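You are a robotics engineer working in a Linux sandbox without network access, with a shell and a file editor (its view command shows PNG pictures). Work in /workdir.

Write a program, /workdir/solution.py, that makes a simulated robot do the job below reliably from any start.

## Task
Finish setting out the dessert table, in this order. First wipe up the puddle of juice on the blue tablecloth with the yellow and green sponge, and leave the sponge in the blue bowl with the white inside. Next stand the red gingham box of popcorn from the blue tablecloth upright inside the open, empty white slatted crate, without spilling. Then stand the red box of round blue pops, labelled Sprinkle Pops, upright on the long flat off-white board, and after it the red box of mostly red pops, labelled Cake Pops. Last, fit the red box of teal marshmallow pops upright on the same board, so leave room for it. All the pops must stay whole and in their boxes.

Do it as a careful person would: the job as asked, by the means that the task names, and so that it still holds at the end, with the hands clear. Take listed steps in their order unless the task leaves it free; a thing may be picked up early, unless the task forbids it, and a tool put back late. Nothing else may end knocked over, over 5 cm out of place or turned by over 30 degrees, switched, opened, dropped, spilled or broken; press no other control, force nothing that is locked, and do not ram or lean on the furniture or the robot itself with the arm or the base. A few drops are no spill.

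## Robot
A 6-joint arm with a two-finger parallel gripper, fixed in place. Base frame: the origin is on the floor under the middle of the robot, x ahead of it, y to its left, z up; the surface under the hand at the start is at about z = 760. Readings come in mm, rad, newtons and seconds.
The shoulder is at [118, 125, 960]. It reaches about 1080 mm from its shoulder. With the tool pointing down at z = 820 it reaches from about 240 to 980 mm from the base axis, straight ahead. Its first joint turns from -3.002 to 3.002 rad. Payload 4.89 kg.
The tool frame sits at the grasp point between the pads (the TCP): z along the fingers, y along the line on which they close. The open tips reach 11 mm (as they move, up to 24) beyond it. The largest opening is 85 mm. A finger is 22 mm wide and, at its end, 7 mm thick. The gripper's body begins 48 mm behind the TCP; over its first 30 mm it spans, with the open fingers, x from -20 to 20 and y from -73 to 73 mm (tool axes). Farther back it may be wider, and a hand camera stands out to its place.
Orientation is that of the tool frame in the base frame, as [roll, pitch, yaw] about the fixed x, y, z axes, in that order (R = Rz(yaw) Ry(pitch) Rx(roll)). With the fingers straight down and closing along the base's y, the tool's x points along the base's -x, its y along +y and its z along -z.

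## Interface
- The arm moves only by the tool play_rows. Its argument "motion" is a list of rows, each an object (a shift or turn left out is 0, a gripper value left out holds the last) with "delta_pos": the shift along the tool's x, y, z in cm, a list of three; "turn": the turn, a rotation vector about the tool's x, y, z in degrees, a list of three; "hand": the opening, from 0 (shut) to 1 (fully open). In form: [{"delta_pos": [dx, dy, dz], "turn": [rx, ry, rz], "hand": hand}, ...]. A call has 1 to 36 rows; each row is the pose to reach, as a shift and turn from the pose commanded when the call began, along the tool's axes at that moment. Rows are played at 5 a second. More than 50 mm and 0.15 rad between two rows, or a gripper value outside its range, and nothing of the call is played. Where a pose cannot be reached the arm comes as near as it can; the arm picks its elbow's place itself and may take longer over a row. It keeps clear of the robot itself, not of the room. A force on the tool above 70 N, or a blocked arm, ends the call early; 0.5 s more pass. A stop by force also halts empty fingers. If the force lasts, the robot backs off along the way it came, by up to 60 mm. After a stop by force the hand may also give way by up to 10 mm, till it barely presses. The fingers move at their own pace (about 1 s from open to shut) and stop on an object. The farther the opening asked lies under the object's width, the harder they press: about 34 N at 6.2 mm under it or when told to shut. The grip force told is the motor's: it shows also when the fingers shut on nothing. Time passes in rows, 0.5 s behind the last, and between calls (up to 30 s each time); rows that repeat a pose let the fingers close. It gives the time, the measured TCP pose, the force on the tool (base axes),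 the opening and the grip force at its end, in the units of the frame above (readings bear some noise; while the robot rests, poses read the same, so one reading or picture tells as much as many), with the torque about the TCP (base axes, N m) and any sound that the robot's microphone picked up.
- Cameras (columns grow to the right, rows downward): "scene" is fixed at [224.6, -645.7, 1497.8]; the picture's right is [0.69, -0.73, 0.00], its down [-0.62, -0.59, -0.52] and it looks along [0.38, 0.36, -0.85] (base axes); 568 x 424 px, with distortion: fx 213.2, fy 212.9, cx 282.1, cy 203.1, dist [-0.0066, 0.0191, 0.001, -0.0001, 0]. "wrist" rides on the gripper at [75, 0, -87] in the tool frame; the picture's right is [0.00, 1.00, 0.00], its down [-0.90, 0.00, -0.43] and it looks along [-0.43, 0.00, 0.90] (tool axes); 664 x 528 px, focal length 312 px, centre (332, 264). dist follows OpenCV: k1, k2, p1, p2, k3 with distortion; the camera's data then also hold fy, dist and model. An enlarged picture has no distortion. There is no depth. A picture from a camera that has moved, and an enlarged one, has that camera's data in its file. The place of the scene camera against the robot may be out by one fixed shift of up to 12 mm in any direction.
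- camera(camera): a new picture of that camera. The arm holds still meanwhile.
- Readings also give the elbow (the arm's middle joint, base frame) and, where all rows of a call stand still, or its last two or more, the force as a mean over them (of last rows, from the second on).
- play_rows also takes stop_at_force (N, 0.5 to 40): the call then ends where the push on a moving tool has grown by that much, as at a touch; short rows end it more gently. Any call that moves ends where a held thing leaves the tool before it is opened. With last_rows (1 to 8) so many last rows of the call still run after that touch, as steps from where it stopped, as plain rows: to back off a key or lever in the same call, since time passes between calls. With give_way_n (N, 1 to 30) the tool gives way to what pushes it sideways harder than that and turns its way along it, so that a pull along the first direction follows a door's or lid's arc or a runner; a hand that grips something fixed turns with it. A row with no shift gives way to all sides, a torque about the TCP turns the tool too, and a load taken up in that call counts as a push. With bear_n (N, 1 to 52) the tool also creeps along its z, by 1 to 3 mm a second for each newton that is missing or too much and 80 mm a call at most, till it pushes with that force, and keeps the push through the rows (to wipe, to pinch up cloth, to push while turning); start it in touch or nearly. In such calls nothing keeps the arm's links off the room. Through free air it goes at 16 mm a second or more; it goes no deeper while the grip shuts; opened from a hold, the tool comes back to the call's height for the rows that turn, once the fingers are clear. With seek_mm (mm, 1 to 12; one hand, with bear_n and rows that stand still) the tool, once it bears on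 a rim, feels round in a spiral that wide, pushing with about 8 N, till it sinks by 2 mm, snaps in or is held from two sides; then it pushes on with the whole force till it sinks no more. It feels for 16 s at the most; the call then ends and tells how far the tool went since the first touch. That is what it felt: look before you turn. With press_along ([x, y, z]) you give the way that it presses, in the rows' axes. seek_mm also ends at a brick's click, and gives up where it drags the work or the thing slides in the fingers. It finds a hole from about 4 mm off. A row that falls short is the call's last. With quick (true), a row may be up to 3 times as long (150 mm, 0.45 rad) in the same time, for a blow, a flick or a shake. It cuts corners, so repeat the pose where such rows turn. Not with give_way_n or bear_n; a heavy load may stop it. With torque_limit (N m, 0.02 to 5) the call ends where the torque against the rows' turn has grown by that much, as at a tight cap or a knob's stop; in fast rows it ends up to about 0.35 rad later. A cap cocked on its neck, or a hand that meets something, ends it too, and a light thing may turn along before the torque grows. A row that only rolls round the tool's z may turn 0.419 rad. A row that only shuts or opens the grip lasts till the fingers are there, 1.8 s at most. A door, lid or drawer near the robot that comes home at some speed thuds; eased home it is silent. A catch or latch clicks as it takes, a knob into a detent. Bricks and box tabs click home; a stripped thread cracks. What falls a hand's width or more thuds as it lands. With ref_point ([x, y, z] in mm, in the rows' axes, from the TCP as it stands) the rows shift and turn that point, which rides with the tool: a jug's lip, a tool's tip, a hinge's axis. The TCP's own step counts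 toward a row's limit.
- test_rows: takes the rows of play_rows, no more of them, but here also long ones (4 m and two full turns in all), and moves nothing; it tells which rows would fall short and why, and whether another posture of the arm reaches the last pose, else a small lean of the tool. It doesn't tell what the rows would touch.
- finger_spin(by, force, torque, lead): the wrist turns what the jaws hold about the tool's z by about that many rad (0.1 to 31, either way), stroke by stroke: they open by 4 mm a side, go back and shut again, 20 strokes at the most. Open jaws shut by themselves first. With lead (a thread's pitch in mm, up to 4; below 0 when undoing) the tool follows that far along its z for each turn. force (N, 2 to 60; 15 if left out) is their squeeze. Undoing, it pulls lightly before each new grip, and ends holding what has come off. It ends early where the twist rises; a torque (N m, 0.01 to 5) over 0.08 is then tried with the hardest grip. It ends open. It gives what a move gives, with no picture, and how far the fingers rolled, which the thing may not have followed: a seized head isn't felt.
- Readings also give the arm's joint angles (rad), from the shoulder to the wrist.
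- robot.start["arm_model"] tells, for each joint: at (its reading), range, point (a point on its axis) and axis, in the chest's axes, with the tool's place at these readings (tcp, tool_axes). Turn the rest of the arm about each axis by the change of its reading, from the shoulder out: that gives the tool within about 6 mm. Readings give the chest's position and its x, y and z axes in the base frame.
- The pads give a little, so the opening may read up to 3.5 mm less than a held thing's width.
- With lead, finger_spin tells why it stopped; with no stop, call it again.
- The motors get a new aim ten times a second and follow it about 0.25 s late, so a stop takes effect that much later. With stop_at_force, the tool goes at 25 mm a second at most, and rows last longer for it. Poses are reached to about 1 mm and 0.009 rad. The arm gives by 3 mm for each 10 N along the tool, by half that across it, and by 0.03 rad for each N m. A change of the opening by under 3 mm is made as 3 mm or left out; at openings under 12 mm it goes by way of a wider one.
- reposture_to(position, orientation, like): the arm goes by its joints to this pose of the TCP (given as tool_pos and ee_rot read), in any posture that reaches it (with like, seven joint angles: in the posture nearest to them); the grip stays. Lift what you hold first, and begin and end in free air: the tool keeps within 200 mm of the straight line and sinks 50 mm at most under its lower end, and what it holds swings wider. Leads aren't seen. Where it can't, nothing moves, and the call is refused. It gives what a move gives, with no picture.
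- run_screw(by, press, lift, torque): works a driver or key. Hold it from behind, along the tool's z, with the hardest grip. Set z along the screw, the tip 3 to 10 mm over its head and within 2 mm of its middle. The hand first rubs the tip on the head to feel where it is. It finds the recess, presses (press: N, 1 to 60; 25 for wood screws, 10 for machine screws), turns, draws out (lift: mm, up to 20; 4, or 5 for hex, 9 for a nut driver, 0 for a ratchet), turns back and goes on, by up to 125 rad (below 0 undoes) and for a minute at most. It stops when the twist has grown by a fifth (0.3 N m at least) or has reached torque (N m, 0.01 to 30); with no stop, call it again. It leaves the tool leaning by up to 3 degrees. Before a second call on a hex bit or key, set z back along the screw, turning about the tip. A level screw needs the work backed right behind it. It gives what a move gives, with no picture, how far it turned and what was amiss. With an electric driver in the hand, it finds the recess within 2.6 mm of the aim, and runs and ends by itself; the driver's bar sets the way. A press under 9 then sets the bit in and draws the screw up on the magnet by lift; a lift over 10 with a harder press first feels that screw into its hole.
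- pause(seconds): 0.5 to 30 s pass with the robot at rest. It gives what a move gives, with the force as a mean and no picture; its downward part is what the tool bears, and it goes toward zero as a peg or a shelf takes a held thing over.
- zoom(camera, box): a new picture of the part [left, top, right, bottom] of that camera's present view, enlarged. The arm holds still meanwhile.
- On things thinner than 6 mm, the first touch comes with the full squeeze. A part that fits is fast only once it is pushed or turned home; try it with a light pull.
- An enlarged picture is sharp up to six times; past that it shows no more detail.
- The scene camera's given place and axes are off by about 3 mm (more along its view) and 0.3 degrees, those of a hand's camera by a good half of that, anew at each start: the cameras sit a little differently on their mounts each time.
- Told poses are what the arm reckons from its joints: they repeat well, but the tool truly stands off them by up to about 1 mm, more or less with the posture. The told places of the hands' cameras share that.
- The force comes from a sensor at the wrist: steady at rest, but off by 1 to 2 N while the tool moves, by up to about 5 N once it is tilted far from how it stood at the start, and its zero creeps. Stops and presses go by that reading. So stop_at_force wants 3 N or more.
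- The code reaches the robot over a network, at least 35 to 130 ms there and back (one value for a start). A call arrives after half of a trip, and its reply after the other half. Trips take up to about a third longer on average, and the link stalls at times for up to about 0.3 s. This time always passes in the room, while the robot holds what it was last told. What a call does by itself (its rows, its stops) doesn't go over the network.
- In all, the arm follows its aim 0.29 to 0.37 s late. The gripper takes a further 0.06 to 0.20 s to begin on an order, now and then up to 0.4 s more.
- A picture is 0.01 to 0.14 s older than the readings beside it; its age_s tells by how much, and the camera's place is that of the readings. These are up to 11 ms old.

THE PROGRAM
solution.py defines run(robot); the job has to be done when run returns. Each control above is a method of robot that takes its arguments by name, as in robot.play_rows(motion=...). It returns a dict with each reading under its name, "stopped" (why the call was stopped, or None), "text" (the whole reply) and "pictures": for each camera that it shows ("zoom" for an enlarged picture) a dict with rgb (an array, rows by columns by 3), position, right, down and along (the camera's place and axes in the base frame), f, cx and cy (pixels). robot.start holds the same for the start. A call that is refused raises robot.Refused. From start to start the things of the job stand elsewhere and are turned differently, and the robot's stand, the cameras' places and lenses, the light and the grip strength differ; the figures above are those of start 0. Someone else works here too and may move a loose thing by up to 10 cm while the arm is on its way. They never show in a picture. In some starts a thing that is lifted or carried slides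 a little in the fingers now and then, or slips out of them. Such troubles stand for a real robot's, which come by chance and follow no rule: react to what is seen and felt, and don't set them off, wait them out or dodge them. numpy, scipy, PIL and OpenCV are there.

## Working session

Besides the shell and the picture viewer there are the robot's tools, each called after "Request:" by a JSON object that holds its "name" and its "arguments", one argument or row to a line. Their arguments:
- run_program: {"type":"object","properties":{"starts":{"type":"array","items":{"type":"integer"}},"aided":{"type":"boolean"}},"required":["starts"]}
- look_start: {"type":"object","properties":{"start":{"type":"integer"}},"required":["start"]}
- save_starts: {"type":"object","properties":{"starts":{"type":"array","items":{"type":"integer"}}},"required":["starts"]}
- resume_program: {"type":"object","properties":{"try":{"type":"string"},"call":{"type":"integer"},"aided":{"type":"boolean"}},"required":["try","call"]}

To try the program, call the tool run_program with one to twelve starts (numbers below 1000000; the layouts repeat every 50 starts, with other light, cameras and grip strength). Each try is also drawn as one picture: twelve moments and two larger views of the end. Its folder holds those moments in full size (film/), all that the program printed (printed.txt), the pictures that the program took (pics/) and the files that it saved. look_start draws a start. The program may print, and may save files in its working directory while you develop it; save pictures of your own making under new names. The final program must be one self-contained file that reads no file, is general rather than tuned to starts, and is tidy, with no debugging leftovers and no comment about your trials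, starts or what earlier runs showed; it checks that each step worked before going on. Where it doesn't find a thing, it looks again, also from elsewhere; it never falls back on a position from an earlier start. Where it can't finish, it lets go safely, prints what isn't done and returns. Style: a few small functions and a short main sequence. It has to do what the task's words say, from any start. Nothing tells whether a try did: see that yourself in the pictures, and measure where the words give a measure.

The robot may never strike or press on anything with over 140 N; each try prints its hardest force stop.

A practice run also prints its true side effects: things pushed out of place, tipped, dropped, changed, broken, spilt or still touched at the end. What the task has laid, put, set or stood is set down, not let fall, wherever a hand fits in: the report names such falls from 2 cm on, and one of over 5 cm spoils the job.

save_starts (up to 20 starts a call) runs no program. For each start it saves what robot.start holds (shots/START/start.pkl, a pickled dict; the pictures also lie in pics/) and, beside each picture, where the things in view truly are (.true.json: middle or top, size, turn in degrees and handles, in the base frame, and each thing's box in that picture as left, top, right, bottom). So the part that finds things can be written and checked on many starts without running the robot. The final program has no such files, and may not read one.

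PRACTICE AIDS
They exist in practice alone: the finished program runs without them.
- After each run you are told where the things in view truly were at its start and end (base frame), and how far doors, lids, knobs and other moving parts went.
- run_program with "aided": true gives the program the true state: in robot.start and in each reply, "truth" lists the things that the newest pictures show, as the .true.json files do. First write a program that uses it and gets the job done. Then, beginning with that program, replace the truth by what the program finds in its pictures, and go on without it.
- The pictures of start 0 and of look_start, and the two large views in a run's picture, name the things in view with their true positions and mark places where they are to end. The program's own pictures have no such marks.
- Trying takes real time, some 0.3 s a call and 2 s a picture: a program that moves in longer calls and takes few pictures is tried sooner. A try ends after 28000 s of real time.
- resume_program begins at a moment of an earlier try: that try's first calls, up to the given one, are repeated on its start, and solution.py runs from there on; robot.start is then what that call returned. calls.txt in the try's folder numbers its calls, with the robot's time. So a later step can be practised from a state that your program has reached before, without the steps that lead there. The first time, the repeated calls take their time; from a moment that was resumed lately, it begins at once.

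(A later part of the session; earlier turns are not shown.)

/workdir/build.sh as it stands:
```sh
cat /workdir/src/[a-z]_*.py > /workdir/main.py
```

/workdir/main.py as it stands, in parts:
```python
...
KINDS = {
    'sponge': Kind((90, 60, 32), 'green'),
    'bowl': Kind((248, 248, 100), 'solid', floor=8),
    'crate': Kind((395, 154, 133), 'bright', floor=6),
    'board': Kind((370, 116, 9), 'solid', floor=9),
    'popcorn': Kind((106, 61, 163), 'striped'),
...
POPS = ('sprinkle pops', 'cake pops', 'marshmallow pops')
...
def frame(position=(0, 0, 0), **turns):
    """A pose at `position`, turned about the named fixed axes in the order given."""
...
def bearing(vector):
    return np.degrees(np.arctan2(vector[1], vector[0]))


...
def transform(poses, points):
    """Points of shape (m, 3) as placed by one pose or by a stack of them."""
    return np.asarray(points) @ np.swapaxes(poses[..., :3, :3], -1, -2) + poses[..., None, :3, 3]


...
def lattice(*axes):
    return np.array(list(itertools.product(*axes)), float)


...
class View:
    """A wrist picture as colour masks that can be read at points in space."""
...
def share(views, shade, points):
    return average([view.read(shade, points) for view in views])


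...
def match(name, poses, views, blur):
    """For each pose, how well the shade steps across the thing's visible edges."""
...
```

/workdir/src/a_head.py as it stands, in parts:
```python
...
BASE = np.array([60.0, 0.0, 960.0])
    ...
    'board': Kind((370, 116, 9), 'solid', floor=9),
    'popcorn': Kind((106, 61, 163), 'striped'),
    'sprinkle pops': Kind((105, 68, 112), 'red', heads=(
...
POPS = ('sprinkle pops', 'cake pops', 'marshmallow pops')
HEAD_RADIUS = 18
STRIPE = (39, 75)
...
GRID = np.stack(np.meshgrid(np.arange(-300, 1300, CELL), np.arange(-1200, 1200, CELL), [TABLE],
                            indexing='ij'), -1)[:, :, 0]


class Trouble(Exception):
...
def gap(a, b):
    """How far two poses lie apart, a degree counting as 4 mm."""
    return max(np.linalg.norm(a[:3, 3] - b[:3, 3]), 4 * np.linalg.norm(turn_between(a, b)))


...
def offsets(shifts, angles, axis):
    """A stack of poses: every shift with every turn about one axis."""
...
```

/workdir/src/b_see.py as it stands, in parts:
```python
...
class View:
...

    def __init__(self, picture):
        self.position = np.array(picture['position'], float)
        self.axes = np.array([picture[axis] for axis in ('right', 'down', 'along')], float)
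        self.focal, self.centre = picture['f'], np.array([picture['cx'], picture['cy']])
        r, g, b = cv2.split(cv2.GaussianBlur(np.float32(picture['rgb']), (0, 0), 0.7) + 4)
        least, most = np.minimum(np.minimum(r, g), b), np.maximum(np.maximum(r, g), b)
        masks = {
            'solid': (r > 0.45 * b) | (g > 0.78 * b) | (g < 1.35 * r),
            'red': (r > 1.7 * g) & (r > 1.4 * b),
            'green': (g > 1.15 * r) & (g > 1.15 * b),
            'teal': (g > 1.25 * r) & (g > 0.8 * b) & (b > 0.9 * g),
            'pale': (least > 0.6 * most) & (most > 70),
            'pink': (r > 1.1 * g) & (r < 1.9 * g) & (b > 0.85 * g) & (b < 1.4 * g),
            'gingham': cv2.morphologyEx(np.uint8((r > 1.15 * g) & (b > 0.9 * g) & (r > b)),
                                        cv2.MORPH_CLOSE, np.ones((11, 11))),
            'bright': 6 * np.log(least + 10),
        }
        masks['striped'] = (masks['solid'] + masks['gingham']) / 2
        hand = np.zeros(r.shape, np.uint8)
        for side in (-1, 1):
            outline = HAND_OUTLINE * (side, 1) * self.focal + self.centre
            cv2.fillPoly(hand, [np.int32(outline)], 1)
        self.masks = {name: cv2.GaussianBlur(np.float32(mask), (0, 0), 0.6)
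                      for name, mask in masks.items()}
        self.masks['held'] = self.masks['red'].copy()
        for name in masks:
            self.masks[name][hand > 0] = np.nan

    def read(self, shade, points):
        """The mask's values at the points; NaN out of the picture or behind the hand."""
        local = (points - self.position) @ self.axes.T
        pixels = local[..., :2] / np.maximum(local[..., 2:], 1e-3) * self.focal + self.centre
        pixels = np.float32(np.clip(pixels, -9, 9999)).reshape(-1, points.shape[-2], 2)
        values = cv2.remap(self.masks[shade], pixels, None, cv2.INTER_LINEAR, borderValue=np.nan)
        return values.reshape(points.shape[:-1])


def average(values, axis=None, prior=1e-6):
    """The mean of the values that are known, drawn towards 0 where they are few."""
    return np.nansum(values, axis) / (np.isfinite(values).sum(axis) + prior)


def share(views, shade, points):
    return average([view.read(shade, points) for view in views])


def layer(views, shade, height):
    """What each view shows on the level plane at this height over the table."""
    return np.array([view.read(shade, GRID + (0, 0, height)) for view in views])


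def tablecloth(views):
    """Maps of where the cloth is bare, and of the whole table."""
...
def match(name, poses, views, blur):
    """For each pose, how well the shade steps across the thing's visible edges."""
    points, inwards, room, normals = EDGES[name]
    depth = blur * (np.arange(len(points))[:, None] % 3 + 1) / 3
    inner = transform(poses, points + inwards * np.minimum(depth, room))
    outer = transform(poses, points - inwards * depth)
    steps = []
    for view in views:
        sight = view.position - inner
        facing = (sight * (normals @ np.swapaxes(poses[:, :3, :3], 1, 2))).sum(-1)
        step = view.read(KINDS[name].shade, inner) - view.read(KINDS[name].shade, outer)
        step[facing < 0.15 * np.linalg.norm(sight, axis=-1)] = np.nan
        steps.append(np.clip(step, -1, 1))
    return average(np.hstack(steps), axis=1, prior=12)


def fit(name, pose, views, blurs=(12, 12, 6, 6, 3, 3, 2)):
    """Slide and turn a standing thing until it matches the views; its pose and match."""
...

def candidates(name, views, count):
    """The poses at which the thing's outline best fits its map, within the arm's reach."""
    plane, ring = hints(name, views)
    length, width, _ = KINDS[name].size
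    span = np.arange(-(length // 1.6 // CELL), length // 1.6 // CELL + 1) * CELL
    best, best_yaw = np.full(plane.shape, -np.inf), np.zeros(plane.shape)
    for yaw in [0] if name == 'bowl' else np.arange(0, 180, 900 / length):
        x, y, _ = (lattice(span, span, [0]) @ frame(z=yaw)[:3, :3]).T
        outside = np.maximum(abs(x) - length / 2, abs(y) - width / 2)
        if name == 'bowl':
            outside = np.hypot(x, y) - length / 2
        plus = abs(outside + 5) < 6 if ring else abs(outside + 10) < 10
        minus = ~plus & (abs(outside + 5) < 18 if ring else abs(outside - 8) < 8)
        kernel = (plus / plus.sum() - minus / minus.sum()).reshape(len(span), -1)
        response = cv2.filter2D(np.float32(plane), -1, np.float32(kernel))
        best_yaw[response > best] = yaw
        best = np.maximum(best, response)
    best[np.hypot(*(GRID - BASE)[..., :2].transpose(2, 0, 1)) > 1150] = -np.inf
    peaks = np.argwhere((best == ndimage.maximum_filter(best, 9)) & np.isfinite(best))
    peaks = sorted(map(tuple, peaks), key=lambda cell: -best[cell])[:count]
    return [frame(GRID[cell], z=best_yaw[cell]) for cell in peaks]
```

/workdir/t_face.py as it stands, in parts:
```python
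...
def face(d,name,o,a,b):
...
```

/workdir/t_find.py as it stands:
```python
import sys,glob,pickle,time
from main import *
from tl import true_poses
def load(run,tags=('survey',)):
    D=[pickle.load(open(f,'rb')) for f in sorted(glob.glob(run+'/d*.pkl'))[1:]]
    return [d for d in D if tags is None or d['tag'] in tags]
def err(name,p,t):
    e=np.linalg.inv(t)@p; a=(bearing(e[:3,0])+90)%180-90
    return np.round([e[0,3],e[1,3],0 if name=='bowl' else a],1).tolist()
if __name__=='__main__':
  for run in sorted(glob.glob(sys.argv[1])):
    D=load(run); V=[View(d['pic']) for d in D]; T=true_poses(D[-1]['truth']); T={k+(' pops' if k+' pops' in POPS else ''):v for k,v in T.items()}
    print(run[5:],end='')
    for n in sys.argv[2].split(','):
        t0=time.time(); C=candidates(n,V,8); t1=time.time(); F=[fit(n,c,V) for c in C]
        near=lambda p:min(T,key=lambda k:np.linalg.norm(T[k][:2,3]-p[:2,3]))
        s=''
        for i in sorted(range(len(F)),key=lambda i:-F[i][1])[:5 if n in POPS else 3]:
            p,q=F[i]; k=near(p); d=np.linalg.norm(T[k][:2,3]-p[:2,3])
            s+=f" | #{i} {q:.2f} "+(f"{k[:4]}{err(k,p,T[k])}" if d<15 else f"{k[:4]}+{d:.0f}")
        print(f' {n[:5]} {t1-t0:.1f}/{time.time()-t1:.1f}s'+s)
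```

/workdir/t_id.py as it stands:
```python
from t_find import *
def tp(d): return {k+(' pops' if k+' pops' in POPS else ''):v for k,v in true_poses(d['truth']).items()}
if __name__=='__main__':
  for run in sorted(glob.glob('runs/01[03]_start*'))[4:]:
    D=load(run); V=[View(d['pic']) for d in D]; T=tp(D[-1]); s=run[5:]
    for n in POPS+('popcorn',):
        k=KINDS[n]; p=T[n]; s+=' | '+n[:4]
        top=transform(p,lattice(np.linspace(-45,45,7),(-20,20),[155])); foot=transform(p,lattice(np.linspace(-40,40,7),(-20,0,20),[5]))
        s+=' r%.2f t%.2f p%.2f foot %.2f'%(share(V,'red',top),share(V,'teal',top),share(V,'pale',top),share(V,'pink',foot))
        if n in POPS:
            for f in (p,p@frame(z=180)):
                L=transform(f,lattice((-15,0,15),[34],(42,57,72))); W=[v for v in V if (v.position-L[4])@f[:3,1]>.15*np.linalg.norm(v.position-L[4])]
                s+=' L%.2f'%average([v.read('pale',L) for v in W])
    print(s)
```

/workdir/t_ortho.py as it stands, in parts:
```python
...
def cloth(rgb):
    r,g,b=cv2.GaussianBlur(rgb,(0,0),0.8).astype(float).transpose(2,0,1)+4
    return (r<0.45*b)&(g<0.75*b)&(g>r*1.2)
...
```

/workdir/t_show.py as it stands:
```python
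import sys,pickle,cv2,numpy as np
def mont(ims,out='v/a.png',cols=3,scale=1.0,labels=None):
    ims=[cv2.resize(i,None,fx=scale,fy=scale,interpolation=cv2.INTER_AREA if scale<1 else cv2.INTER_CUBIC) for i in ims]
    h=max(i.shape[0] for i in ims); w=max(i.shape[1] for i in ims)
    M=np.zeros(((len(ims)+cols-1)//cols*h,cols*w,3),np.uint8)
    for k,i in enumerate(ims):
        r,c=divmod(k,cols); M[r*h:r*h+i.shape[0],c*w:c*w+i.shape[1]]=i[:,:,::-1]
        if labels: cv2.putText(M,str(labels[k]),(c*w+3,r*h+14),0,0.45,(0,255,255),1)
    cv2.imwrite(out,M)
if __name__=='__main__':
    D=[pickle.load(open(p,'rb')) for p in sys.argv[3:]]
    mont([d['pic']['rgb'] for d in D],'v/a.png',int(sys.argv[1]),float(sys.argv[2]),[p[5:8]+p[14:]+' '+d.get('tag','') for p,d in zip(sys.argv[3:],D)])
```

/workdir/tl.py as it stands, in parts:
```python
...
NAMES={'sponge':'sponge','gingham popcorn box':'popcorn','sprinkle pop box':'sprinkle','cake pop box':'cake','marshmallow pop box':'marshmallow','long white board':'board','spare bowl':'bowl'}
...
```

```bash
cd /workdir; cat > t_near.py <<'E'
from t_id import *
rng=np.random.default_rng(0); R={}
def core(name):
    l,w,h=KINDS[name].size
    if name=='bowl': return lattice((-70,0,70),(-70,0,70),[h])
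    return lattice(np.linspace(8-l/2,l/2-8,5),(8-w/2,0,w/2-8),(4,h-4) if h<50 else (10,25,h-25,h-10))
for run in sorted(glob.glob('runs/010_start*')):
    D=load(run,None); prev=None
    for d in D:
        if ' ' not in d['tag']: continue
        ph,n=d['tag'].split(); n=n+(' pops' if n+' pops' in POPS else '')
        if ph=='held': continue
        v=View(d['pic']); T=tp(d); t=T[n]
        if ph=='after' and n=='sponge': t=frame((*t[:2,3],768),z=bearing(t[:3,0]))
        if ph=='after' and n=='popcorn': t=frame((*t[:2,3],766),z=bearing(t[:3,0]))
        if ph=='after' and n in POPS: t=frame((*t[:2,3],769),z=bearing(t[:3,0]))
        p0=t@frame((*rng.normal(0,4,2),0),z=rng.normal(0,3))
        for tag,W in ((ph,[v]),)+((('both',[v,prev]),) if ph=='near' else ()):
            p,q=fit(n,p0,W); R.setdefault((n,tag),[]).append(err(n,p,t)+[q,1-share(W,'solid',transform(p0,core(n)))])
        prev=v
np.set_printoptions(precision=2,suppress=True,linewidth=200)
for k,v in R.items():
    v=np.array(v); print(k,len(v),'mean',v[:,:3].mean(0),'max',abs(v[:,:3]).max(0),'q',v[:,3].min().round(2),v[:,3].max().round(2),'cloth',v[:,4].max().round(2))
E
python t_near.py
```

```text
('sponge', 'hover') 8 mean [ 0.08 -0.4   0.07] max [2.8 4.4 0.8] q 0.5 0.67 cloth 0.0
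('sponge', 'near') 8 mean [ 0.11  0.09 -0.1 ] max [4.1 4.8 1. ] q 0.43 0.68 cloth 0.0
('sponge', 'both') 8 mean [-0.42 -0.31 -0.3 ] max [3.4 4.9 1. ] q 0.53 0.8 cloth 0.0
('sponge', 'after') 8 mean [ 0.44  0.9  -0.45] max [4.8 3.8 1.1] q 0.45 0.66 cloth 0.0
('popcorn', 'hover') 8 mean [ 0.78 -1.54 -1.73] max [5.  7.7 9.6] q 0.35 0.52 cloth 0.0
('popcorn', 'near') 8 mean [-0.49 -0.7   0.45] max [7.3 2.8 3.1] q 0.35 0.46 cloth 0.0
('popcorn', 'both') 8 mean [ 0.5  -1.49 -0.79] max [5.2 5.3 6.6] q 0.41 0.51 cloth 0.0
('popcorn', 'after') 7 mean [-0.14 -0.16  0.31] max [ 7.6  6.5 10.7] q 0.04 0.18 cloth 0.01
('sprinkle pops', 'hover') 7 mean [-0.03 -1.01 -0.14] max [3.6 2.2 1.9] q 0.65 0.71 cloth 0.03
('sprinkle pops', 'near') 7 mean [-0.03 -0.71  0.16] max [4.2 2.6 1.9] q 0.65 0.7 cloth 0.0
('sprinkle pops', 'both') 7 mean [ 0.   -0.97 -0.24] max [3.7 2.2 1.1] q 0.74 0.8 cloth 0.0
('sprinkle pops', 'after') 7 mean [-0.27  0.43  0.14] max [3.3 2.1 0.8] q 0.52 0.74 cloth 0.0
('cake pops', 'hover') 7 mean [-0.04 -0.29  0.04] max [3.3 1.9 0.7] q 0.66 0.74 cloth 0.0
('cake pops', 'near') 7 mean [ 0.07 -0.33 -0.1 ] max [4.  1.5 0.5] q 0.63 0.73 cloth 0.0
('cake pops', 'both') 7 mean [ 0.07 -0.07  0.36] max [3.9 1.5 1.3] q 0.74 0.83 cloth 0.0
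('cake pops', 'after') 7 mean [-0.76 -0.26  0.21] max [3.3 2.6 0.9] q 0.67 0.71 cloth 0.0
('marshmallow pops', 'hover') 7 mean [ 0.27 -1.04 -0.69] max [6.4 2.7 3.3] q 0.65 0.74 cloth 0.0
('marshmallow pops', 'near') 7 mean [-1.17 -1.59 -1.17] max [4.4 5.5 4.3] q 0.64 0.75 cloth 0.0
('marshmallow pops', 'both') 7 mean [-0.1  -1.49 -1.16] max [5.7 3.  2.6] q 0.74 0.84 cloth 0.0
('marshmallow pops', 'after') 7 mean [-0.4   0.56  1.14] max [4.3 3.5 6.1] q 0.63 0.74 cloth 0.0
```

```bash
cd /workdir; cat > t_cal.py <<'E'
from t_id import *
from scipy.optimize import minimize
np.set_printoptions(precision=2,suppress=True,linewidth=200)
from t_show import mont
ims=[]
for run in sorted(glob.glob('runs/010_start*'))+['runs/013_start106']:
    D=load(run,None); d=D[0]; c=d['pic']; P=d['pose']; V=[]
    for d in D:
        if d['tag'].split()[0] in('survey','hover','near'):
            v=View(d['pic']); n=d['tag'].split()[-1]; names=list(KINDS) if n=='survey' else [n+(' pops' if n+' pops' in POPS else '')]
            V.append((v,v.position.copy(),v.axes.copy(),d['pose'],tp(d),names))
    def f(x):
        s=0
        for v,p,a,pose,T,names in V:
            v.position=p+pose[:3,:3]@x[:3]; v.axes=a@Rotation.from_rotvec(pose[:3,:3]@x[3:]/5,degrees=True).as_matrix().T
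            s+=sum(match(n,T[n][None],[v],4)[0] for n in names if n in T and n!='crate')
        return -s
    r=minimize(f,np.zeros(6),method='Powell',options=dict(xtol=.1,ftol=1e-3,maxfev=400))
    print(run[5:],(np.array(c['position'])-P[:3,3])@P[:3,:3],np.array(c['along'])@P[:3,:3],round(c['f']),c['cx'],c['cy'],'err',r.x[:3],r.x[3:]/5,round(f(np.zeros(6)),1),round(r.fun,1))
    X,Y=np.meshgrid(np.arange(-160,160,.5),np.arange(30,130,.5)); ims.append(cv2.remap(c['rgb'],np.float32(X/312*c['f']+c['cx']),np.float32(Y/312*c['f']+c['cy']),cv2.INTER_CUBIC))
    for x in(-110,110): cv2.line(ims[-1],(320+2*x,0),(320+2*x,200),(0,255,0))
    cv2.line(ims[-1],(0,40),(640,40),(0,255,0))
mont(ims,cols=3,scale=.9)
E
python t_cal.py
```

```text
010_start100 [ 75.38  -0.18 -86.88] [-0.43  0.    0.9 ] 312 332.0 264.0 err [-0.24 -1.39  2.91] [ 0.1  -0.16  0.  ] -13.1 -15.5
010_start102 [ 75.01   1.28 -87.01] [-0.43 -0.    0.9 ] 312 332.0 264.0 err [-2.58  0.64  4.68] [0.19 0.25 0.08] -13.2 -15.3
010_start103 [ 74.84   0.87 -86.99] [-0.43 -0.    0.9 ] 312 332.0 264.0 err [0.15 1.2  0.91] [ 0.05 -0.15  0.14] -11.2 -12.3
010_start104 [ 75.68   0.16 -86.68] [-0.43 -0.    0.9 ] 312 332.0 264.0 err [1.25 1.25 1.42] [-0.03 -0.07 -0.09] -16.0 -18.7
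010_start105 [ 74.53   0.58 -87.09] [-0.43 -0.    0.9 ] 312 332.0 264.0 err [ 1.83  1.38 -1.95] [ 0.04 -0.01 -0.  ] -13.9 -15.9
010_start107 [ 74.17  -0.02 -87.05] [-0.43  0.    0.9 ] 312 332.0 264.0 err [-0.66 -0.03 -0.24] [0.02 0.   0.02] -17.7 -18.3
010_start108 [ 74.1   -0.53 -87.06] [-0.43 -0.    0.9 ] 312 332.0 264.0 err [-1.65  1.61 -2.82] [-0.08  0.16  0.02] -12.5 -16.9
010_start110 [ 74.79  -0.34 -87.2 ] [-0.43  0.    0.9 ] 312 332.0 264.0 err [-1.74 -0.25 -1.25] [-0.02 -0.    0.09] -15.1 -18.8
013_start106 [ 75.43   0.34 -86.8 ] [-0.43  0.    0.9 ] 312 332.0 264.0 err [-2.35 -0.93  0.4 ] [ 0.21 -0.    0.03] -9.7 -13.7
```

View /workdir/v/a.png

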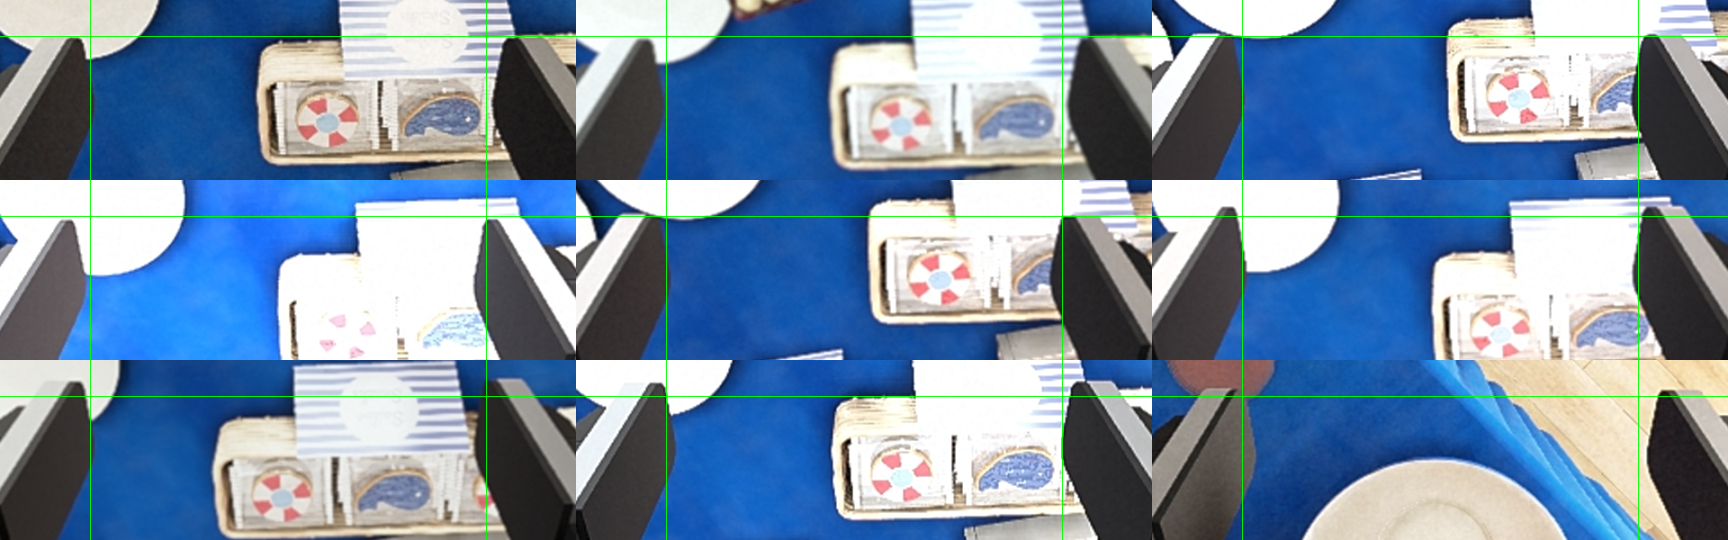

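```bash
cd /workdir; python - <<'E'
s=open('src/b_see.py').read()
s=s.replace("""    def __init__(self, picture):
        self.position = np.array(picture['position'], float)
        self.axes = np.array([picture[axis] for axis in ('right', 'down', 'along')], float)
""","""    def __init__(self, picture, mount=np.eye(4)):
        self.told = frame(picture['position'])
        self.told[:3, :3] = np.transpose([picture[axis] for axis in ('right', 'down', 'along')])
        self.camera = self.told @ mount
""")
s=s.replace("local = (points - self.position) @ self.axes.T","local = (points - self.camera[:3, 3]) @ self.camera[:3, :3]")
s=s.replace("sight = view.position - inner","sight = view.camera[:3, 3] - inner")
s+='''def likeness(name, pose, views):
    """From 0 to 1: whether a thing of the right shape also has the right colours."""
    top = transform(pose, lattice(np.linspace(-45, 45, 7), (-20, 20), [155]))
    red, teal = share(views, 'red', top) / 0.25, share(views, 'teal', top) / 0.4
    if name in POPS:
        return np.clip((1 - red - teal, red, teal)[POPS.index(name)], 0, 1)
    if name == 'popcorn':
        foot = transform(pose, lattice(np.linspace(-40, 40, 7), (-20, 0, 20), [5]))
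        return np.clip(min(share(views, 'pink', foot) / 0.3, 1 - red - teal), 0, 1)
    return share(views, 'green' if name == 'sponge' else 'pale', core(name, pose))


def core(name, pose):
    """Points well inside a thing: no view shows the cloth there."""
    length, width, height = KINDS[name].size
    if name == 'bowl':
        return transform(pose, lattice((-70, 0, 70), (-70, 0, 70), [height]))
    heights = [height] if name not in POPS + ('popcorn',) else (12, 25, height - 25, height - 12)
    along, across = np.linspace(-1, 1, 5) * (length / 2 - 9), np.array([-1, 0, 1]) * (width / 2 - 9)
    return transform(pose, lattice(along, across, heights))


def label_forward(pose, views):
    """The pose of a pop box, turned half round if need be so that its label faces +y."""
    def label_seen(pose):
        label = transform(pose, lattice((-15, 0, 15), [34], (42, 57, 72)))
        sights = [view.camera[:3, 3] - label[4] for view in views]
        facing = [view for view, sight in zip(views, sights)
                  if sight @ pose[:3, 1] > 0.15 * np.linalg.norm(sight)]
        return average([view.read('pale', label) - 0.4 for view in facing])
    return max((pose, pose @ frame(z=180)), key=label_seen)


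def calibrate(things, views):
    """How the camera really sits on its mount: where all views agree on all things."""
    def agreement(error):
        mount = frame(error[:3], x=error[3] / 10, y=error[4] / 10, z=error[5] / 10)
        for view in views:
            view.camera = view.told @ mount
        total = sum(match(name, pose[None], views, 5)[0] for name, pose in things.items())
        return total - 0.002 * (error ** 2).sum(), mount

    error = np.zeros(6)
    for step in (2, 1.5, 1, 1, 0.5):
        for axis in np.eye(6) * step:
            error = max((error, error + axis, error - axis), key=lambda e: agreement(e)[0])
        mount = agreement(error)[1]
        things.update({name: fit(name, pose, views, (4, 2))[0] for name, pose in things.items()})
    return mount


'''
open('src/b_see.py','w').write(s)
E
sh build.sh; cat > t_cal2.py <<'E'
from t_id import *
np.set_printoptions(precision=1,suppress=True,linewidth=200)
E0=[];E1=[]
for run in sorted(glob.glob(sys.argv[1])):
    D=load(run); V=[View(d['pic']) for d in D]; T=tp(D[-1])
    th={n:fit(n,T[n]@frame((3,3,0)),V)[0] for n in KINDS if n in T}
    e0=np.array([err(n,th[n],T[n]) for n in th if n!='crate']); t0=time.time(); m=calibrate(th,V); e1=np.array([err(n,th[n],T[n]) for n in th if n!='crate'])
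    tl=(np.linalg.inv(D[0]['pose'])@V[0].told)[:3,:3]
    print(run[5:],'%.1fs'%(time.time()-t0),tl@m[:3,3],10*tl@Rotation.from_matrix(m[:3,:3]).as_rotvec(degrees=True),'max',abs(e0).max(0),abs(e1).max(0),[round(match(n,th[n][None],V,6)[0],2).item() for n in th]); E0+=list(e0); E1+=list(e1)
print(np.std(E0,0),np.std(E1,0))
E
python t_cal2.py 'runs/01[03]_start*'
```

```text
010_start100 1.6s [-0.9  0.   1.8] [ 1.1 -0.5 -1.1] max [4.7 4.3 2.9] [3.3 1.3 1.4] [0.69, 0.64, 0.52, 0.35, 0.35, 0.47, 0.47, 0.41]
010_start102 1.5s [-1.5 -0.   3.2] [ 0.2  0.  -0.5] max [4.  5.  2.2] [4.7 4.4 2.1] [0.76, 0.53, 0.52, 0.26, 0.26, 0.44, 0.44, 0.34]
010_start103 1.5s [-0.7 -0.   0.2] [-0.6 -0.   1.4] max [2.2 2.  2.2] [2.2 1.7 2.2] [0.78, 0.67, 0.56, 0.4, 0.35, 0.48, 0.48, 0.41]
010_start104 1.5s [-0.2 -0.   0.5] [-0.4 -0.   0.9] max [2.7 2.7 0.7] [2.  3.3 0.3] [0.77, 0.63, 0.2, 0.37, 0.41, 0.43, 0.45, 0.39]
010_start105 1.4s [ 0.9  0.  -1.8] [-0.2 -0.   0.5] max [4. 3. 1.] [4.  2.3 1.3] [0.73, 0.61, 0.53, 0.34, 0.47, 0.48, 0.43, 0.39]
010_start107 1.4s [0. 0. 0.] [0. 0. 0.] max [1.7 1.7 2.2] [1.7 1.7 2.2] [0.77, 0.73, 0.53, 0.37, 0.26, 0.46, 0.49, 0.42]
010_start108 1.5s [ 0.6  0.  -1.4] [-1.1 -0.   2.3] max [3.3 2.3 0.8] [3.3 2.3 0.7] [0.76, 0.67, 0.56, 0.34, 0.33, 0.47, 0.46, 0.4]
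010_start110 1.5s [-0.7 -0.   0.2] [-0.2  0.   0.5] max [1.3 3.  1. ] [1.3 2.3 1.1] [0.73, 0.77, 0.54, 0.42, 0.51, 0.49, 0.48, 0.4]
013_start103 1.6s [-0.9  0.   0.7] [-0.4  0.   0.9] max [1.7 2.  1.4] [1.  2.7 0.7] [0.76, 0.7, 0.68, 0.48, 0.42, 0.5, 0.46, 0.45]
013_start105 1.7s [ 0.9  0.5 -1.8] [-0.2  0.   0.5] max [3.  3.7 2.2] [2.7 3.  1.1] [0.78, 0.59, 0.7, 0.41, 0.42, 0.45, 0.42, 0.42]
013_start106 1.6s [-1.1 -3.   1.2] [ 0.4 -0.  -0.9] max [3.3 5.7 3.2] [2.  3.  1.8] [0.78, 0.74, 0.68, 0.43, 0.19, 0.42, 0.44, 0.4]
013_start128 1.6s [-0.2 -0.5  0.5] [-0.9 -0.   1.8] max [1.7 2.  1.8] [2.3 2.7 1.8] [0.72, 0.66, 0.67, 0.44, 0.39, 0.45, 0.47, 0.43]
013_start14 1.7s [ 2.  -1.5 -1.8] [ 0.5 -0.   0.2] max [3.  3.  1.5] [2.3 2.  0.7] [0.77, 0.57, 0.63, 0.43, 0.27, 0.47, 0.46, 0.44]
013_start159 1.6s [ 1.1 -0.  -2.3] [ 0.2  1.  -0.5] max [3.  2.  1.1] [3.  2.  1.1] [0.75, 0.55, 0.61, 0.4, 0.48, 0.42, 0.43, 0.41]
013_start49 1.6s [ 0.2 -0.  -0.5] [ 1.1  1.5 -1.1] max [4.  3.  1.1] [4.  4.3 1.1] [0.77, 0.5, 0.64, 0.35, 0.33, 0.41, 0.41, 0.4]
013_start68 1.6s [-0.2  1.   0.5] [-0.4  1.   0.9] max [2.7 2.  1.4] [1.7 2.7 1.4] [0.78, 0.66, 0.7, 0.4, 0.44, 0.47, 0.45, 0.43]
[1.7 1.7 0.8] [1.6 1.5 0.7]
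```

```bash
cd /workdir; cat > t_near2.py <<'E'
from t_id import *
np.set_printoptions(precision=1,suppress=True,linewidth=200)
R={}
for run in sorted(glob.glob('runs/010_start*')):
    D=load(run,None); S=[d for d in D if d['tag']=='survey']; T=tp(S[-1])
    for cal in (0,1):
        V=[View(d['pic']) for d in S]; th={n:fit(n,T[n]@frame((3,3,0)),V)[0] for n in KINDS if n in T}
        m=calibrate(th,V) if cal else np.eye(4)
        for i,d in enumerate(D):
            if not d['tag'].startswith('near'): continue
            n=d['tag'].split()[1]; n=n+(' pops' if n+' pops' in POPS else '')
            W=[View(x['pic'],m) for x in D[i-1:i+1]]
            for tag,U in (('close',W),('all',W+V),('w3',W*3+V)):
                p,q=fit(n,th[n],U,(6,3,3,2)); e=np.linalg.inv(T[n])@p
                # error at the near end, in the tool's heading frame
                sg=np.sign((d['pose'][:3,3]-p[:3,3])@p[:3,0]) if n!='sponge' else 0
                x=(e@[sg*35,0,0,1])[:2]-[sg*35,0]
                R.setdefault((n if n not in POPS else 'pops',tag,cal),[]).append([*x,err(n,p,T[n])[2]])
for k in sorted(R): v=np.array(R[k]); print(k,'rms',np.sqrt((v**2).mean(0)),'max',abs(v).max(0))
E
python t_near2.py
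```

```text
('popcorn', 'all', 0) rms [1.8 1.3 1.2] max [3.3 2.9 2.2]
('popcorn', 'all', 1) rms [1.  1.1 0.7] max [2.3 1.7 1.1]
('popcorn', 'close', 0) rms [3.8 1.4 1.5] max [6.3 2.2 2.5]
('popcorn', 'close', 1) rms [4.1 1.3 3. ] max [5.4 2.1 7.6]
('popcorn', 'w3', 0) rms [3.3 1.4 1.6] max [5.4 2.2 2.9]
('popcorn', 'w3', 1) rms [3.  1.2 0.9] max [5.3 2.1 2.2]
('pops', 'all', 0) rms [1.3 1.1 1.1] max [3.  2.  2.5]
('pops', 'all', 1) rms [1.6 0.9 1.1] max [3.3 1.6 2.5]
('pops', 'close', 0) rms [2.6 1.3 0.9] max [5.4 2.6 2.4]
('pops', 'close', 1) rms [2.4 1.3 1. ] max [4.7 2.6 2.4]
('pops', 'w3', 0) rms [2.1 1.1 1.1] max [3.7 2.3 2.2]
('pops', 'w3', 1) rms [2.  1.  1.1] max [3.2 2.  2.1]
('sponge', 'all', 0) rms [1.8 0.9 0.5] max [4.  1.3 0.8]
('sponge', 'all', 1) rms [0.8 0.9 0.7] max [1.3 1.7 0.8]
('sponge', 'close', 0) rms [2.3 0.9 0.5] max [3.6 1.7 1.3]
('sponge', 'close', 1) rms [2.  1.  0.9] max [3.3 1.7 1.7]
('sponge', 'w3', 0) rms [2.  0.8 0.8] max [3.6 1.3 1.7]
('sponge', 'w3', 1) rms [1.8 1.1 0.6] max [3.3 2.3 1.3]
```

```bash
cd /workdir; python - <<'E'
s=open('src/b_see.py').read()
s=s[:s.index('def likeness(')]
s=s.replace("""    def __init__(self, picture, mount=np.eye(4)):
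        self.told = frame(picture['position'])
        self.told[:3, :3] = np.transpose([picture[axis] for axis in ('right', 'down', 'along')])
        self.camera = self.told @ mount
""","""    def __init__(self, picture):
        self.position = np.array(picture['position'], float)
        self.axes = np.array([picture[axis] for axis in ('right', 'down', 'along')], float)
""")
s=s.replace("local = (points - self.camera[:3, 3]) @ self.camera[:3, :3]","local = (points - self.position) @ self.axes.T")
s=s.replace("sight = view.camera[:3, 3] - inner","sight = view.position - inner")
s=s.replace("""        self.masks['held'] = self.masks['red'].copy()
        for name in masks:
            self.masks[name][hand > 0] = np.nan
""","""        for mask in self.masks.values():
            mask[hand > 0] = np.nan
        self.masks['redness'] = np.maximum(r - g, 0) / (r + g)
""")
s=s.replace("masks['striped']","masks['popcorn']")
s=s.replace("""    return average([view.read(shade, points) for view in views])
""","""    return average([view.read(shade, points) for view in views])


def facing(views, point, direction, least):
    \"\"\"The views that look at a point from about this direction.\"\"\"
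    sights = [view.position - point for view in views]
    return [view for view, sight in zip(views, sights)
            if sight @ direction > least * np.linalg.norm(sight)]
""")
s=s.replace("""        facing = (sight * (normals""","""        towards = (sight * (normals""").replace("step[facing <","step[towards <")
s=s.replace("""def candidates(name, views, count):
    \"\"\"The poses at which the thing's outline best fits its map, within the arm's reach.\"\"\"""","""def candidates(name, views, count=7):
    \"\"\"The poses at which the thing's outline best fits its map, within the arm's reach.\"\"\"""")
s=s.replace("best[np.hypot(*(GRID - BASE)[..., :2].transpose(2, 0, 1)) > 1150] = -np.inf","best[RANGE > 1150] = -np.inf")
s+='''def core(name, pose):
    """Points well inside a thing: as long as it stands there, they hide the cloth."""
    length, width, height = KINDS[name].size
    if name == 'bowl':
        return transform(pose, lattice((-75, 0, 75), (-75, 0, 75), [height]))
    heights = (12, 25, height - 25, height - 12) if name in BOXES else [height]
    along, across = np.linspace(-1, 1, 5), np.linspace(-1, 1, 3)
    return transform(pose, lattice(along * (length / 2 - 9), across * (width / 2 - 9), heights))


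def likeness(name, pose, views):
    """From 0 to 1: how far a thing of the right shape also has the right colours."""
    if name not in BOXES:
        return share(views, 'green' if name == 'sponge' else 'pale', core(name, pose))
    top = transform(pose, lattice(np.linspace(-45, 45, 7), (-20, 20), [155]))
    red, teal = share(views, 'red', top) / 0.25, share(views, 'teal', top) / 0.4
    if name in POPS:
        return np.clip((1 - red - teal, red, teal)[POPS.index(name)], 0, 1)
    return np.clip(min(gingham_rim(pose, views) / 0.5, 1.5 - red - teal), 0, 1)


def gingham_rim(pose, views):
    """The share of gingham seen where the upper walls of the popcorn box should be."""
    length, width, height = KINDS['popcorn'].size
    rim = np.vstack([lattice(np.linspace(-40, 40, 7), (-width / 2, width / 2), [height - 12]),
                     lattice((-length / 2, length / 2), np.linspace(-20, 20, 5), [height - 12])])
    return share(views, 'gingham', transform(pose, rim))


def label_forward(pose, views):
    """The pose of a pop box, turned half round if need be so that its label faces +y."""
    def label_seen(pose):
        label = transform(pose, lattice((-15, 0, 15), [34], (42, 57, 72)))
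        return average([view.read('pale', label) - 0.4
                        for view in facing(views, label[4], pose[:3, 1], 0.15)])
    return max((pose, pose @ frame(z=180)), key=label_seen)


def juice(views, where):
    """The cells of the largest patch of juice among the table cells given."""
    pink = average(layer(views, 'pink', 0), axis=0) > 0.5
    patches, count = ndimage.label(ndimage.binary_opening(pink & where))
    if not count:
        return np.zeros_like(where)
    return patches == np.argmax(np.bincount(patches[patches > 0]))


class Hold:
    """A thing in the hand; a box's near end is watched to tell how it slides."""

    def __init__(self, name, grip, origin, view):
        self.name, self.grip, self.origin, self.planned = name, grip, origin, grip
        _, width, height = KINDS[name].size
        self.face = lattice([-np.sign(grip[0, 2]) * KINDS[name].size[0] / 2],
                            np.arange(-42, 43, 4), np.arange(-10, height - 4, 4))
        inside = (abs(self.face[:, 1]) < width / 2) & (self.face[:, 2] > 0)
        self.pattern = np.nan_to_num(view.read('redness', transform(origin, self.face))) * inside

    def follow(self, view, hand):
        """Bring the grip up to date from a picture; how far the box slid since the last."""
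        if self.name not in BOXES:
            return 0
        before = self.grip
        for step, count in ((3, 7), (1, 3), (0.5, 2)):
            shifts = np.arange(-count, count + 1) * step
            slides = offsets(lattice(shifts, [0], shifts), shifts * 1.3, 'y')
            poses = slides @ np.linalg.inv(self.grip)
            seen = np.nan_to_num(view.read('redness', transform(hand @ poses, self.face)))
            seen -= seen.mean(axis=1, keepdims=True)
            alike = seen @ (self.pattern / np.linalg.norm(self.pattern - self.pattern.mean()))
            alike /= np.linalg.norm(seen, axis=1) + 1e-6
            cost = 0.001 * np.linalg.norm(slides[:, :3, 3], axis=1) + 0.05 * abs(slides[:, 0, 2])
            self.grip = np.linalg.inv(poses[np.argmax(alike - cost)])
        return gap(before, self.grip)


'''
open('src/b_see.py','w').write(s)
s=open('src/a_head.py').read()
s=s.replace("163), 'striped')","163), 'popcorn')")
s=s.replace("HEAD_RADIUS = 18","BOXES = ('popcorn',) + POPS\nHOMES = {'sponge': 'bowl', 'popcorn': 'crate', **dict.fromkeys(POPS, 'board')}\nHEAD_RADIUS = 18")
s=s.replace("""indexing='ij'), -1)[:, :, 0]
""","""indexing='ij'), -1)[:, :, 0]
RANGE = np.linalg.norm((GRID - BASE)[..., :2], axis=-1)
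""")
s=s.replace("a degree counting as 4 mm","a degree counting as 6 mm").replace("4 * np.linalg.norm(turn","6 * np.linalg.norm(turn")
open('src/a_head.py','w').write(s)
E
sh build.sh; cat > t_hold.py <<'E'
from t_id import *
np.set_printoptions(precision=1,suppress=True,linewidth=200)
import tl
for run in sorted(glob.glob('runs/01[02]_start*')):
    D=load(run,None); h=None; s=run[5:]
    for d in D:
        if not d['tag'].startswith('held') or 'sponge' in d['tag']: h=None; continue
        m=d['tag'].split()[1]; n=m+(' pops' if m+' pops' in POPS else ''); v=View(d['pic']); t=d['truth'][[k for k in tl.NAMES if tl.NAMES[k]==m][0]]
        if h is None:
            p=tp(d)[n]; h=Hold(n,np.linalg.inv(p)@d['pose'],p,v); s+=' | '+m[:4]; continue
        t0=time.time(); h.follow(v,d['pose']); p=d['pose']@np.linalg.inv(h.grip); e=(p@[0,0,KINDS[n].size[2]/2,1])[:3]-t['centre']
        s+=' %.0f/%s(%.0f)'%(np.degrees(np.arccos(min(1,p[2,2]))),t.get('tilt',0),np.linalg.norm(e))
    print(s)
print(time.time()-t0)
for run in sorted(glob.glob('runs/01[03]_start*')):
    D=load(run,None); V=[View(d['pic']) for d in D if d['tag']=='survey']; T=tp([d for d in D if d['tag']=='survey'][-1])
    print([round(likeness('popcorn',T[n],V),2).item() for n in BOXES],[round(gingham_rim(T[n],V),2).item() for n in BOXES],[round(gingham_rim(frame((0,0,766-tp(d)['popcorn'][2,3]))@tp(d)['popcorn'],[View(d['pic'])]),2).item() for d in D if d['tag']=='after popcorn'])
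E
python t_hold.py
```

```text
010_start100 | popc 0/0(1) 4/1(6) 1/1(24) | spri 16/18(8) 22/24(9) 13/17(11) | cake 0/5(9) 1/4(13) 0/4(13) | mars 1/0(5) 1/2(9) 2/2(7)
010_start102 | popc 1/1(2) 1/1(25) 1/1(2) | spri 0/0(1) 0/0(4) 1/0(3) | cake 2/1(8) 4/1(12) 4/1(12) | mars 0/0(3) 2/0(3) 1/0(1)
010_start103 | popc 0/0(71)
010_start104 | popc 0/1(1) 0/0(2) 7/0(29) | spri 0/0(2) 1/0(4) 1/1(6) | cake 1/0(5) 2/4(7) 2/4(8) | mars 15/17(3) 24/25(3) 23/23(1)
010_start105 | popc 0/0(1) 3/1(31) 1/1(3) | spri 4/0(9) 1/0(7) 1/0(4) | cake 0/0(3) 0/0(3) 0/0(4) | mars 5/0(5) 3/0(3) 1/0(4)
010_start107 | popc 1/1(1) 2/2(23) 1/2(7) | spri 1/1(4) 1/0(6) 1/0(5) | cake 2/0(7) 2/0(6) 3/0(7) | mars 0/0(2) 3/0(3) 1/1(2)
010_start108 | popc 1/3(5) 0/2(31) 2/3(7) | spri 2/1(2) 7/4(3) 7/4(4) | cake 3/0(3) 2/0(3) 2/0(3) | mars 0/0(3) 1/1(2) 0/0(2)
010_start110 | popc 0/0(1) 0/1(27) 0/1(2) | spri 2/0(3) 2/0(5) 1/0(5) | cake 4/3(6) 3/3(6) 3/3(6) | mars 1/1(4) 0/0(3) 2/0(5)
012_start100 | spri 2/0(7) 2/0(9) 2/0(9) | mars 2/0(4) 2/0(4) 2/0(4)
012_start102 | spri 2/0(9) 3/0(10) 3/0(9) | mars 2/0(8) 2/0(8) 2/0(6)
012_start104 | spri 0/0(1) 0/0(3) 0/0(4) | mars 3/4(4) 3/4(3) 2/2(4)
0.14487886428833008
[0.79, 0.7, 0.3, 0.0] [0.39, 0.35, 0.64, 0.01] [0.3]
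[1.0, 0.51, 0.45, 0.0] [0.54, 0.26, 0.58, 0.01] [0.37]
[1.0, 0.44, 0.0, 0.0] [0.79, 0.22, 0.61, 0.03] []
[0.97, 0.28, 0.88, 0.02] [0.48, 0.14, 0.45, 0.02] [0.22]
[1.0, 0.59, 0.57, 0.0] [0.55, 0.3, 0.56, 0.03] [0.45]
[1.0, 0.49, 0.2, 0.0] [0.87, 0.25, 0.63, 0.0] [0.59]
[0.84, 0.66, 0.12, 0.0] [0.42, 0.33, 0.64, 0.03] [0.3]
[1.0, 0.54, 0.06, 0.0] [0.53, 0.27, 0.6, 0.0] [0.68]
[1.0, 0.58, 0.32, 0.0] [0.66, 0.29, 0.64, 0.03] []
[1.0, 0.56, 0.35, 0.0] [0.6, 0.28, 0.63, 0.02] []
[1.0, 0.77, 0.15, 0.0] [0.68, 0.38, 0.69, 0.02] []
[1.0, 0.41, 0.33, 0.0] [0.55, 0.21, 0.54, 0.02] []
[1.0, 0.47, 0.39, 0.0] [0.69, 0.24, 0.55, 0.02] []
[1.0, 0.64, 0.21, 0.0] [0.62, 0.32, 0.67, 0.0] []
[1.0, 0.5, 0.42, 0.0] [0.6, 0.25, 0.59, 0.0] []
[0.67, 0.49, 0.0, 0.0] [0.33, 0.25, 0.61, 0.03] []
```

```bash
cd /workdir; python - <<'E'
s=open('src/b_see.py').read()
s=s.replace("self.masks['redness'] = np.maximum(r - g, 0) / (r + g)","self.masks['redness'] = cv2.GaussianBlur(np.clip(2.5 * (r - g) / (r + g), 0, 1), (0, 0), 2)")
i=s.index("class Hold:")
s=s[:i]+'''class Hold:
    """A thing in the hand; a box's near end is watched to tell how it slides."""

    def __init__(self, name, grip, origin, view):
        self.name, self.grip, self.origin, self.planned = name, grip, origin, grip
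        length, width, height = KINDS[name].size
        end = -np.sign(grip[0, 2]) * length / 2
        self.face = np.random.default_rng(0).uniform(
            (end, -width / 2 - 10, -14), (end, width / 2 + 10, height + 8), (1200, 3))
        near = (abs(self.face[:, 1]) < width / 2 + 4) & (self.face[:, 2] > -8)
        self.pattern = near * np.nan_to_num(view.read('redness', transform(origin, self.face)))
        self.pattern -= self.pattern.mean()

    def likeness(self, view, poses):
        seen = np.nan_to_num(view.read('redness', transform(poses, self.face)))
        seen -= seen.mean(axis=1, keepdims=True)
        return seen @ self.pattern / (np.linalg.norm(self.pattern) * np.linalg.norm(seen, axis=1)
                                      + 1e-6)

    def follow(self, view, hand):
        """Bring the grip up to date from a picture; how far the box slid since the last."""
        if self.name not in BOXES:
            return 0
        box = np.linalg.inv(self.grip)
        best = np.eye(4)
        for step, count in ((4, 3), (2, 2), (1, 2), (1, 2), (0.5, 2), (0.5, 2)):
            shifts = np.arange(-count, count + 1) * step
            turns = np.arange(-30, 31, 2) if step == 4 else shifts * 0.7
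            slides = offsets(lattice(shifts, [0], shifts), turns, 'y') @ best
            cost = 0.002 * np.linalg.norm(slides[:, :3, 3], axis=1) + 0.03 * abs(slides[:, 0, 2])
            best = slides[np.argmax(self.likeness(view, hand @ slides @ box) - cost)]
        self.grip = np.linalg.inv(best @ box)
        return gap(best, np.eye(4))


'''
open('src/b_see.py','w').write(s)
E
sh build.sh; python t_hold.py | head -12
```

```text
010_start100 | popc 0/0(1) 0/1(3) 5/1(7) | spri 17/18(2) 24/24(4) 18/17(4) | cake 5/5(1) 5/4(2) 5/4(2) | mars 0/0(2) 3/2(3) 3/2(3)
010_start102 | popc 1/1(2) 0/1(3) 1/1(3) | spri 0/0(0) 1/0(2) 2/0(2) | cake 1/1(1) 1/1(2) 1/1(2) | mars 0/0(0) 0/0(1) 0/0(1)
010_start103 | popc 1/0(85)
010_start104 | popc 0/1(2) 0/0(2) 5/0(9) | spri 0/0(1) 1/0(1) 1/1(1) | cake 0/0(1) 2/4(3) 2/4(4) | mars 16/17(2) 24/25(1) 24/23(1)
010_start105 | popc 0/0(1) 1/1(3) 27/1(25) | spri 1/0(0) 1/0(1) 0/0(2) | cake 0/0(1) 1/0(1) 1/0(1) | mars 0/0(1) 1/0(2) 1/0(2)
010_start107 | popc 1/1(1) 1/2(4) 2/2(5) | spri 1/1(1) 1/0(1) 0/0(1) | cake 0/0(0) 0/0(1) 1/0(1) | mars 1/0(1) 0/0(0) 1/1(1)
010_start108 | popc 2/3(2) 1/2(2) 2/3(15) | spri 1/1(1) 3/4(2) 4/4(2) | cake 0/0(1) 0/0(1) 1/0(1) | mars 0/0(1) 1/1(1) 0/0(1)
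010_start110 | popc 0/0(1) 0/1(2) 1/1(1) | spri 0/0(1) 0/0(0) 0/0(1) | cake 3/3(1) 3/3(0) 4/3(0) | mars 1/1(1) 0/0(2) 0/0(1)
012_start100 | spri 1/0(1) 0/0(1) 0/0(0) | mars 0/0(1) 0/0(1) 0/0(1)
012_start102 | spri 0/0(0) 0/0(1) 0/0(0) | mars 1/0(1) 0/0(1) 0/0(1)
012_start104 | spri 0/0(1) 0/0(1) 0/0(1) | mars 3/4(1) 4/4(0) 2/2(1)
0.14013338088989258
```

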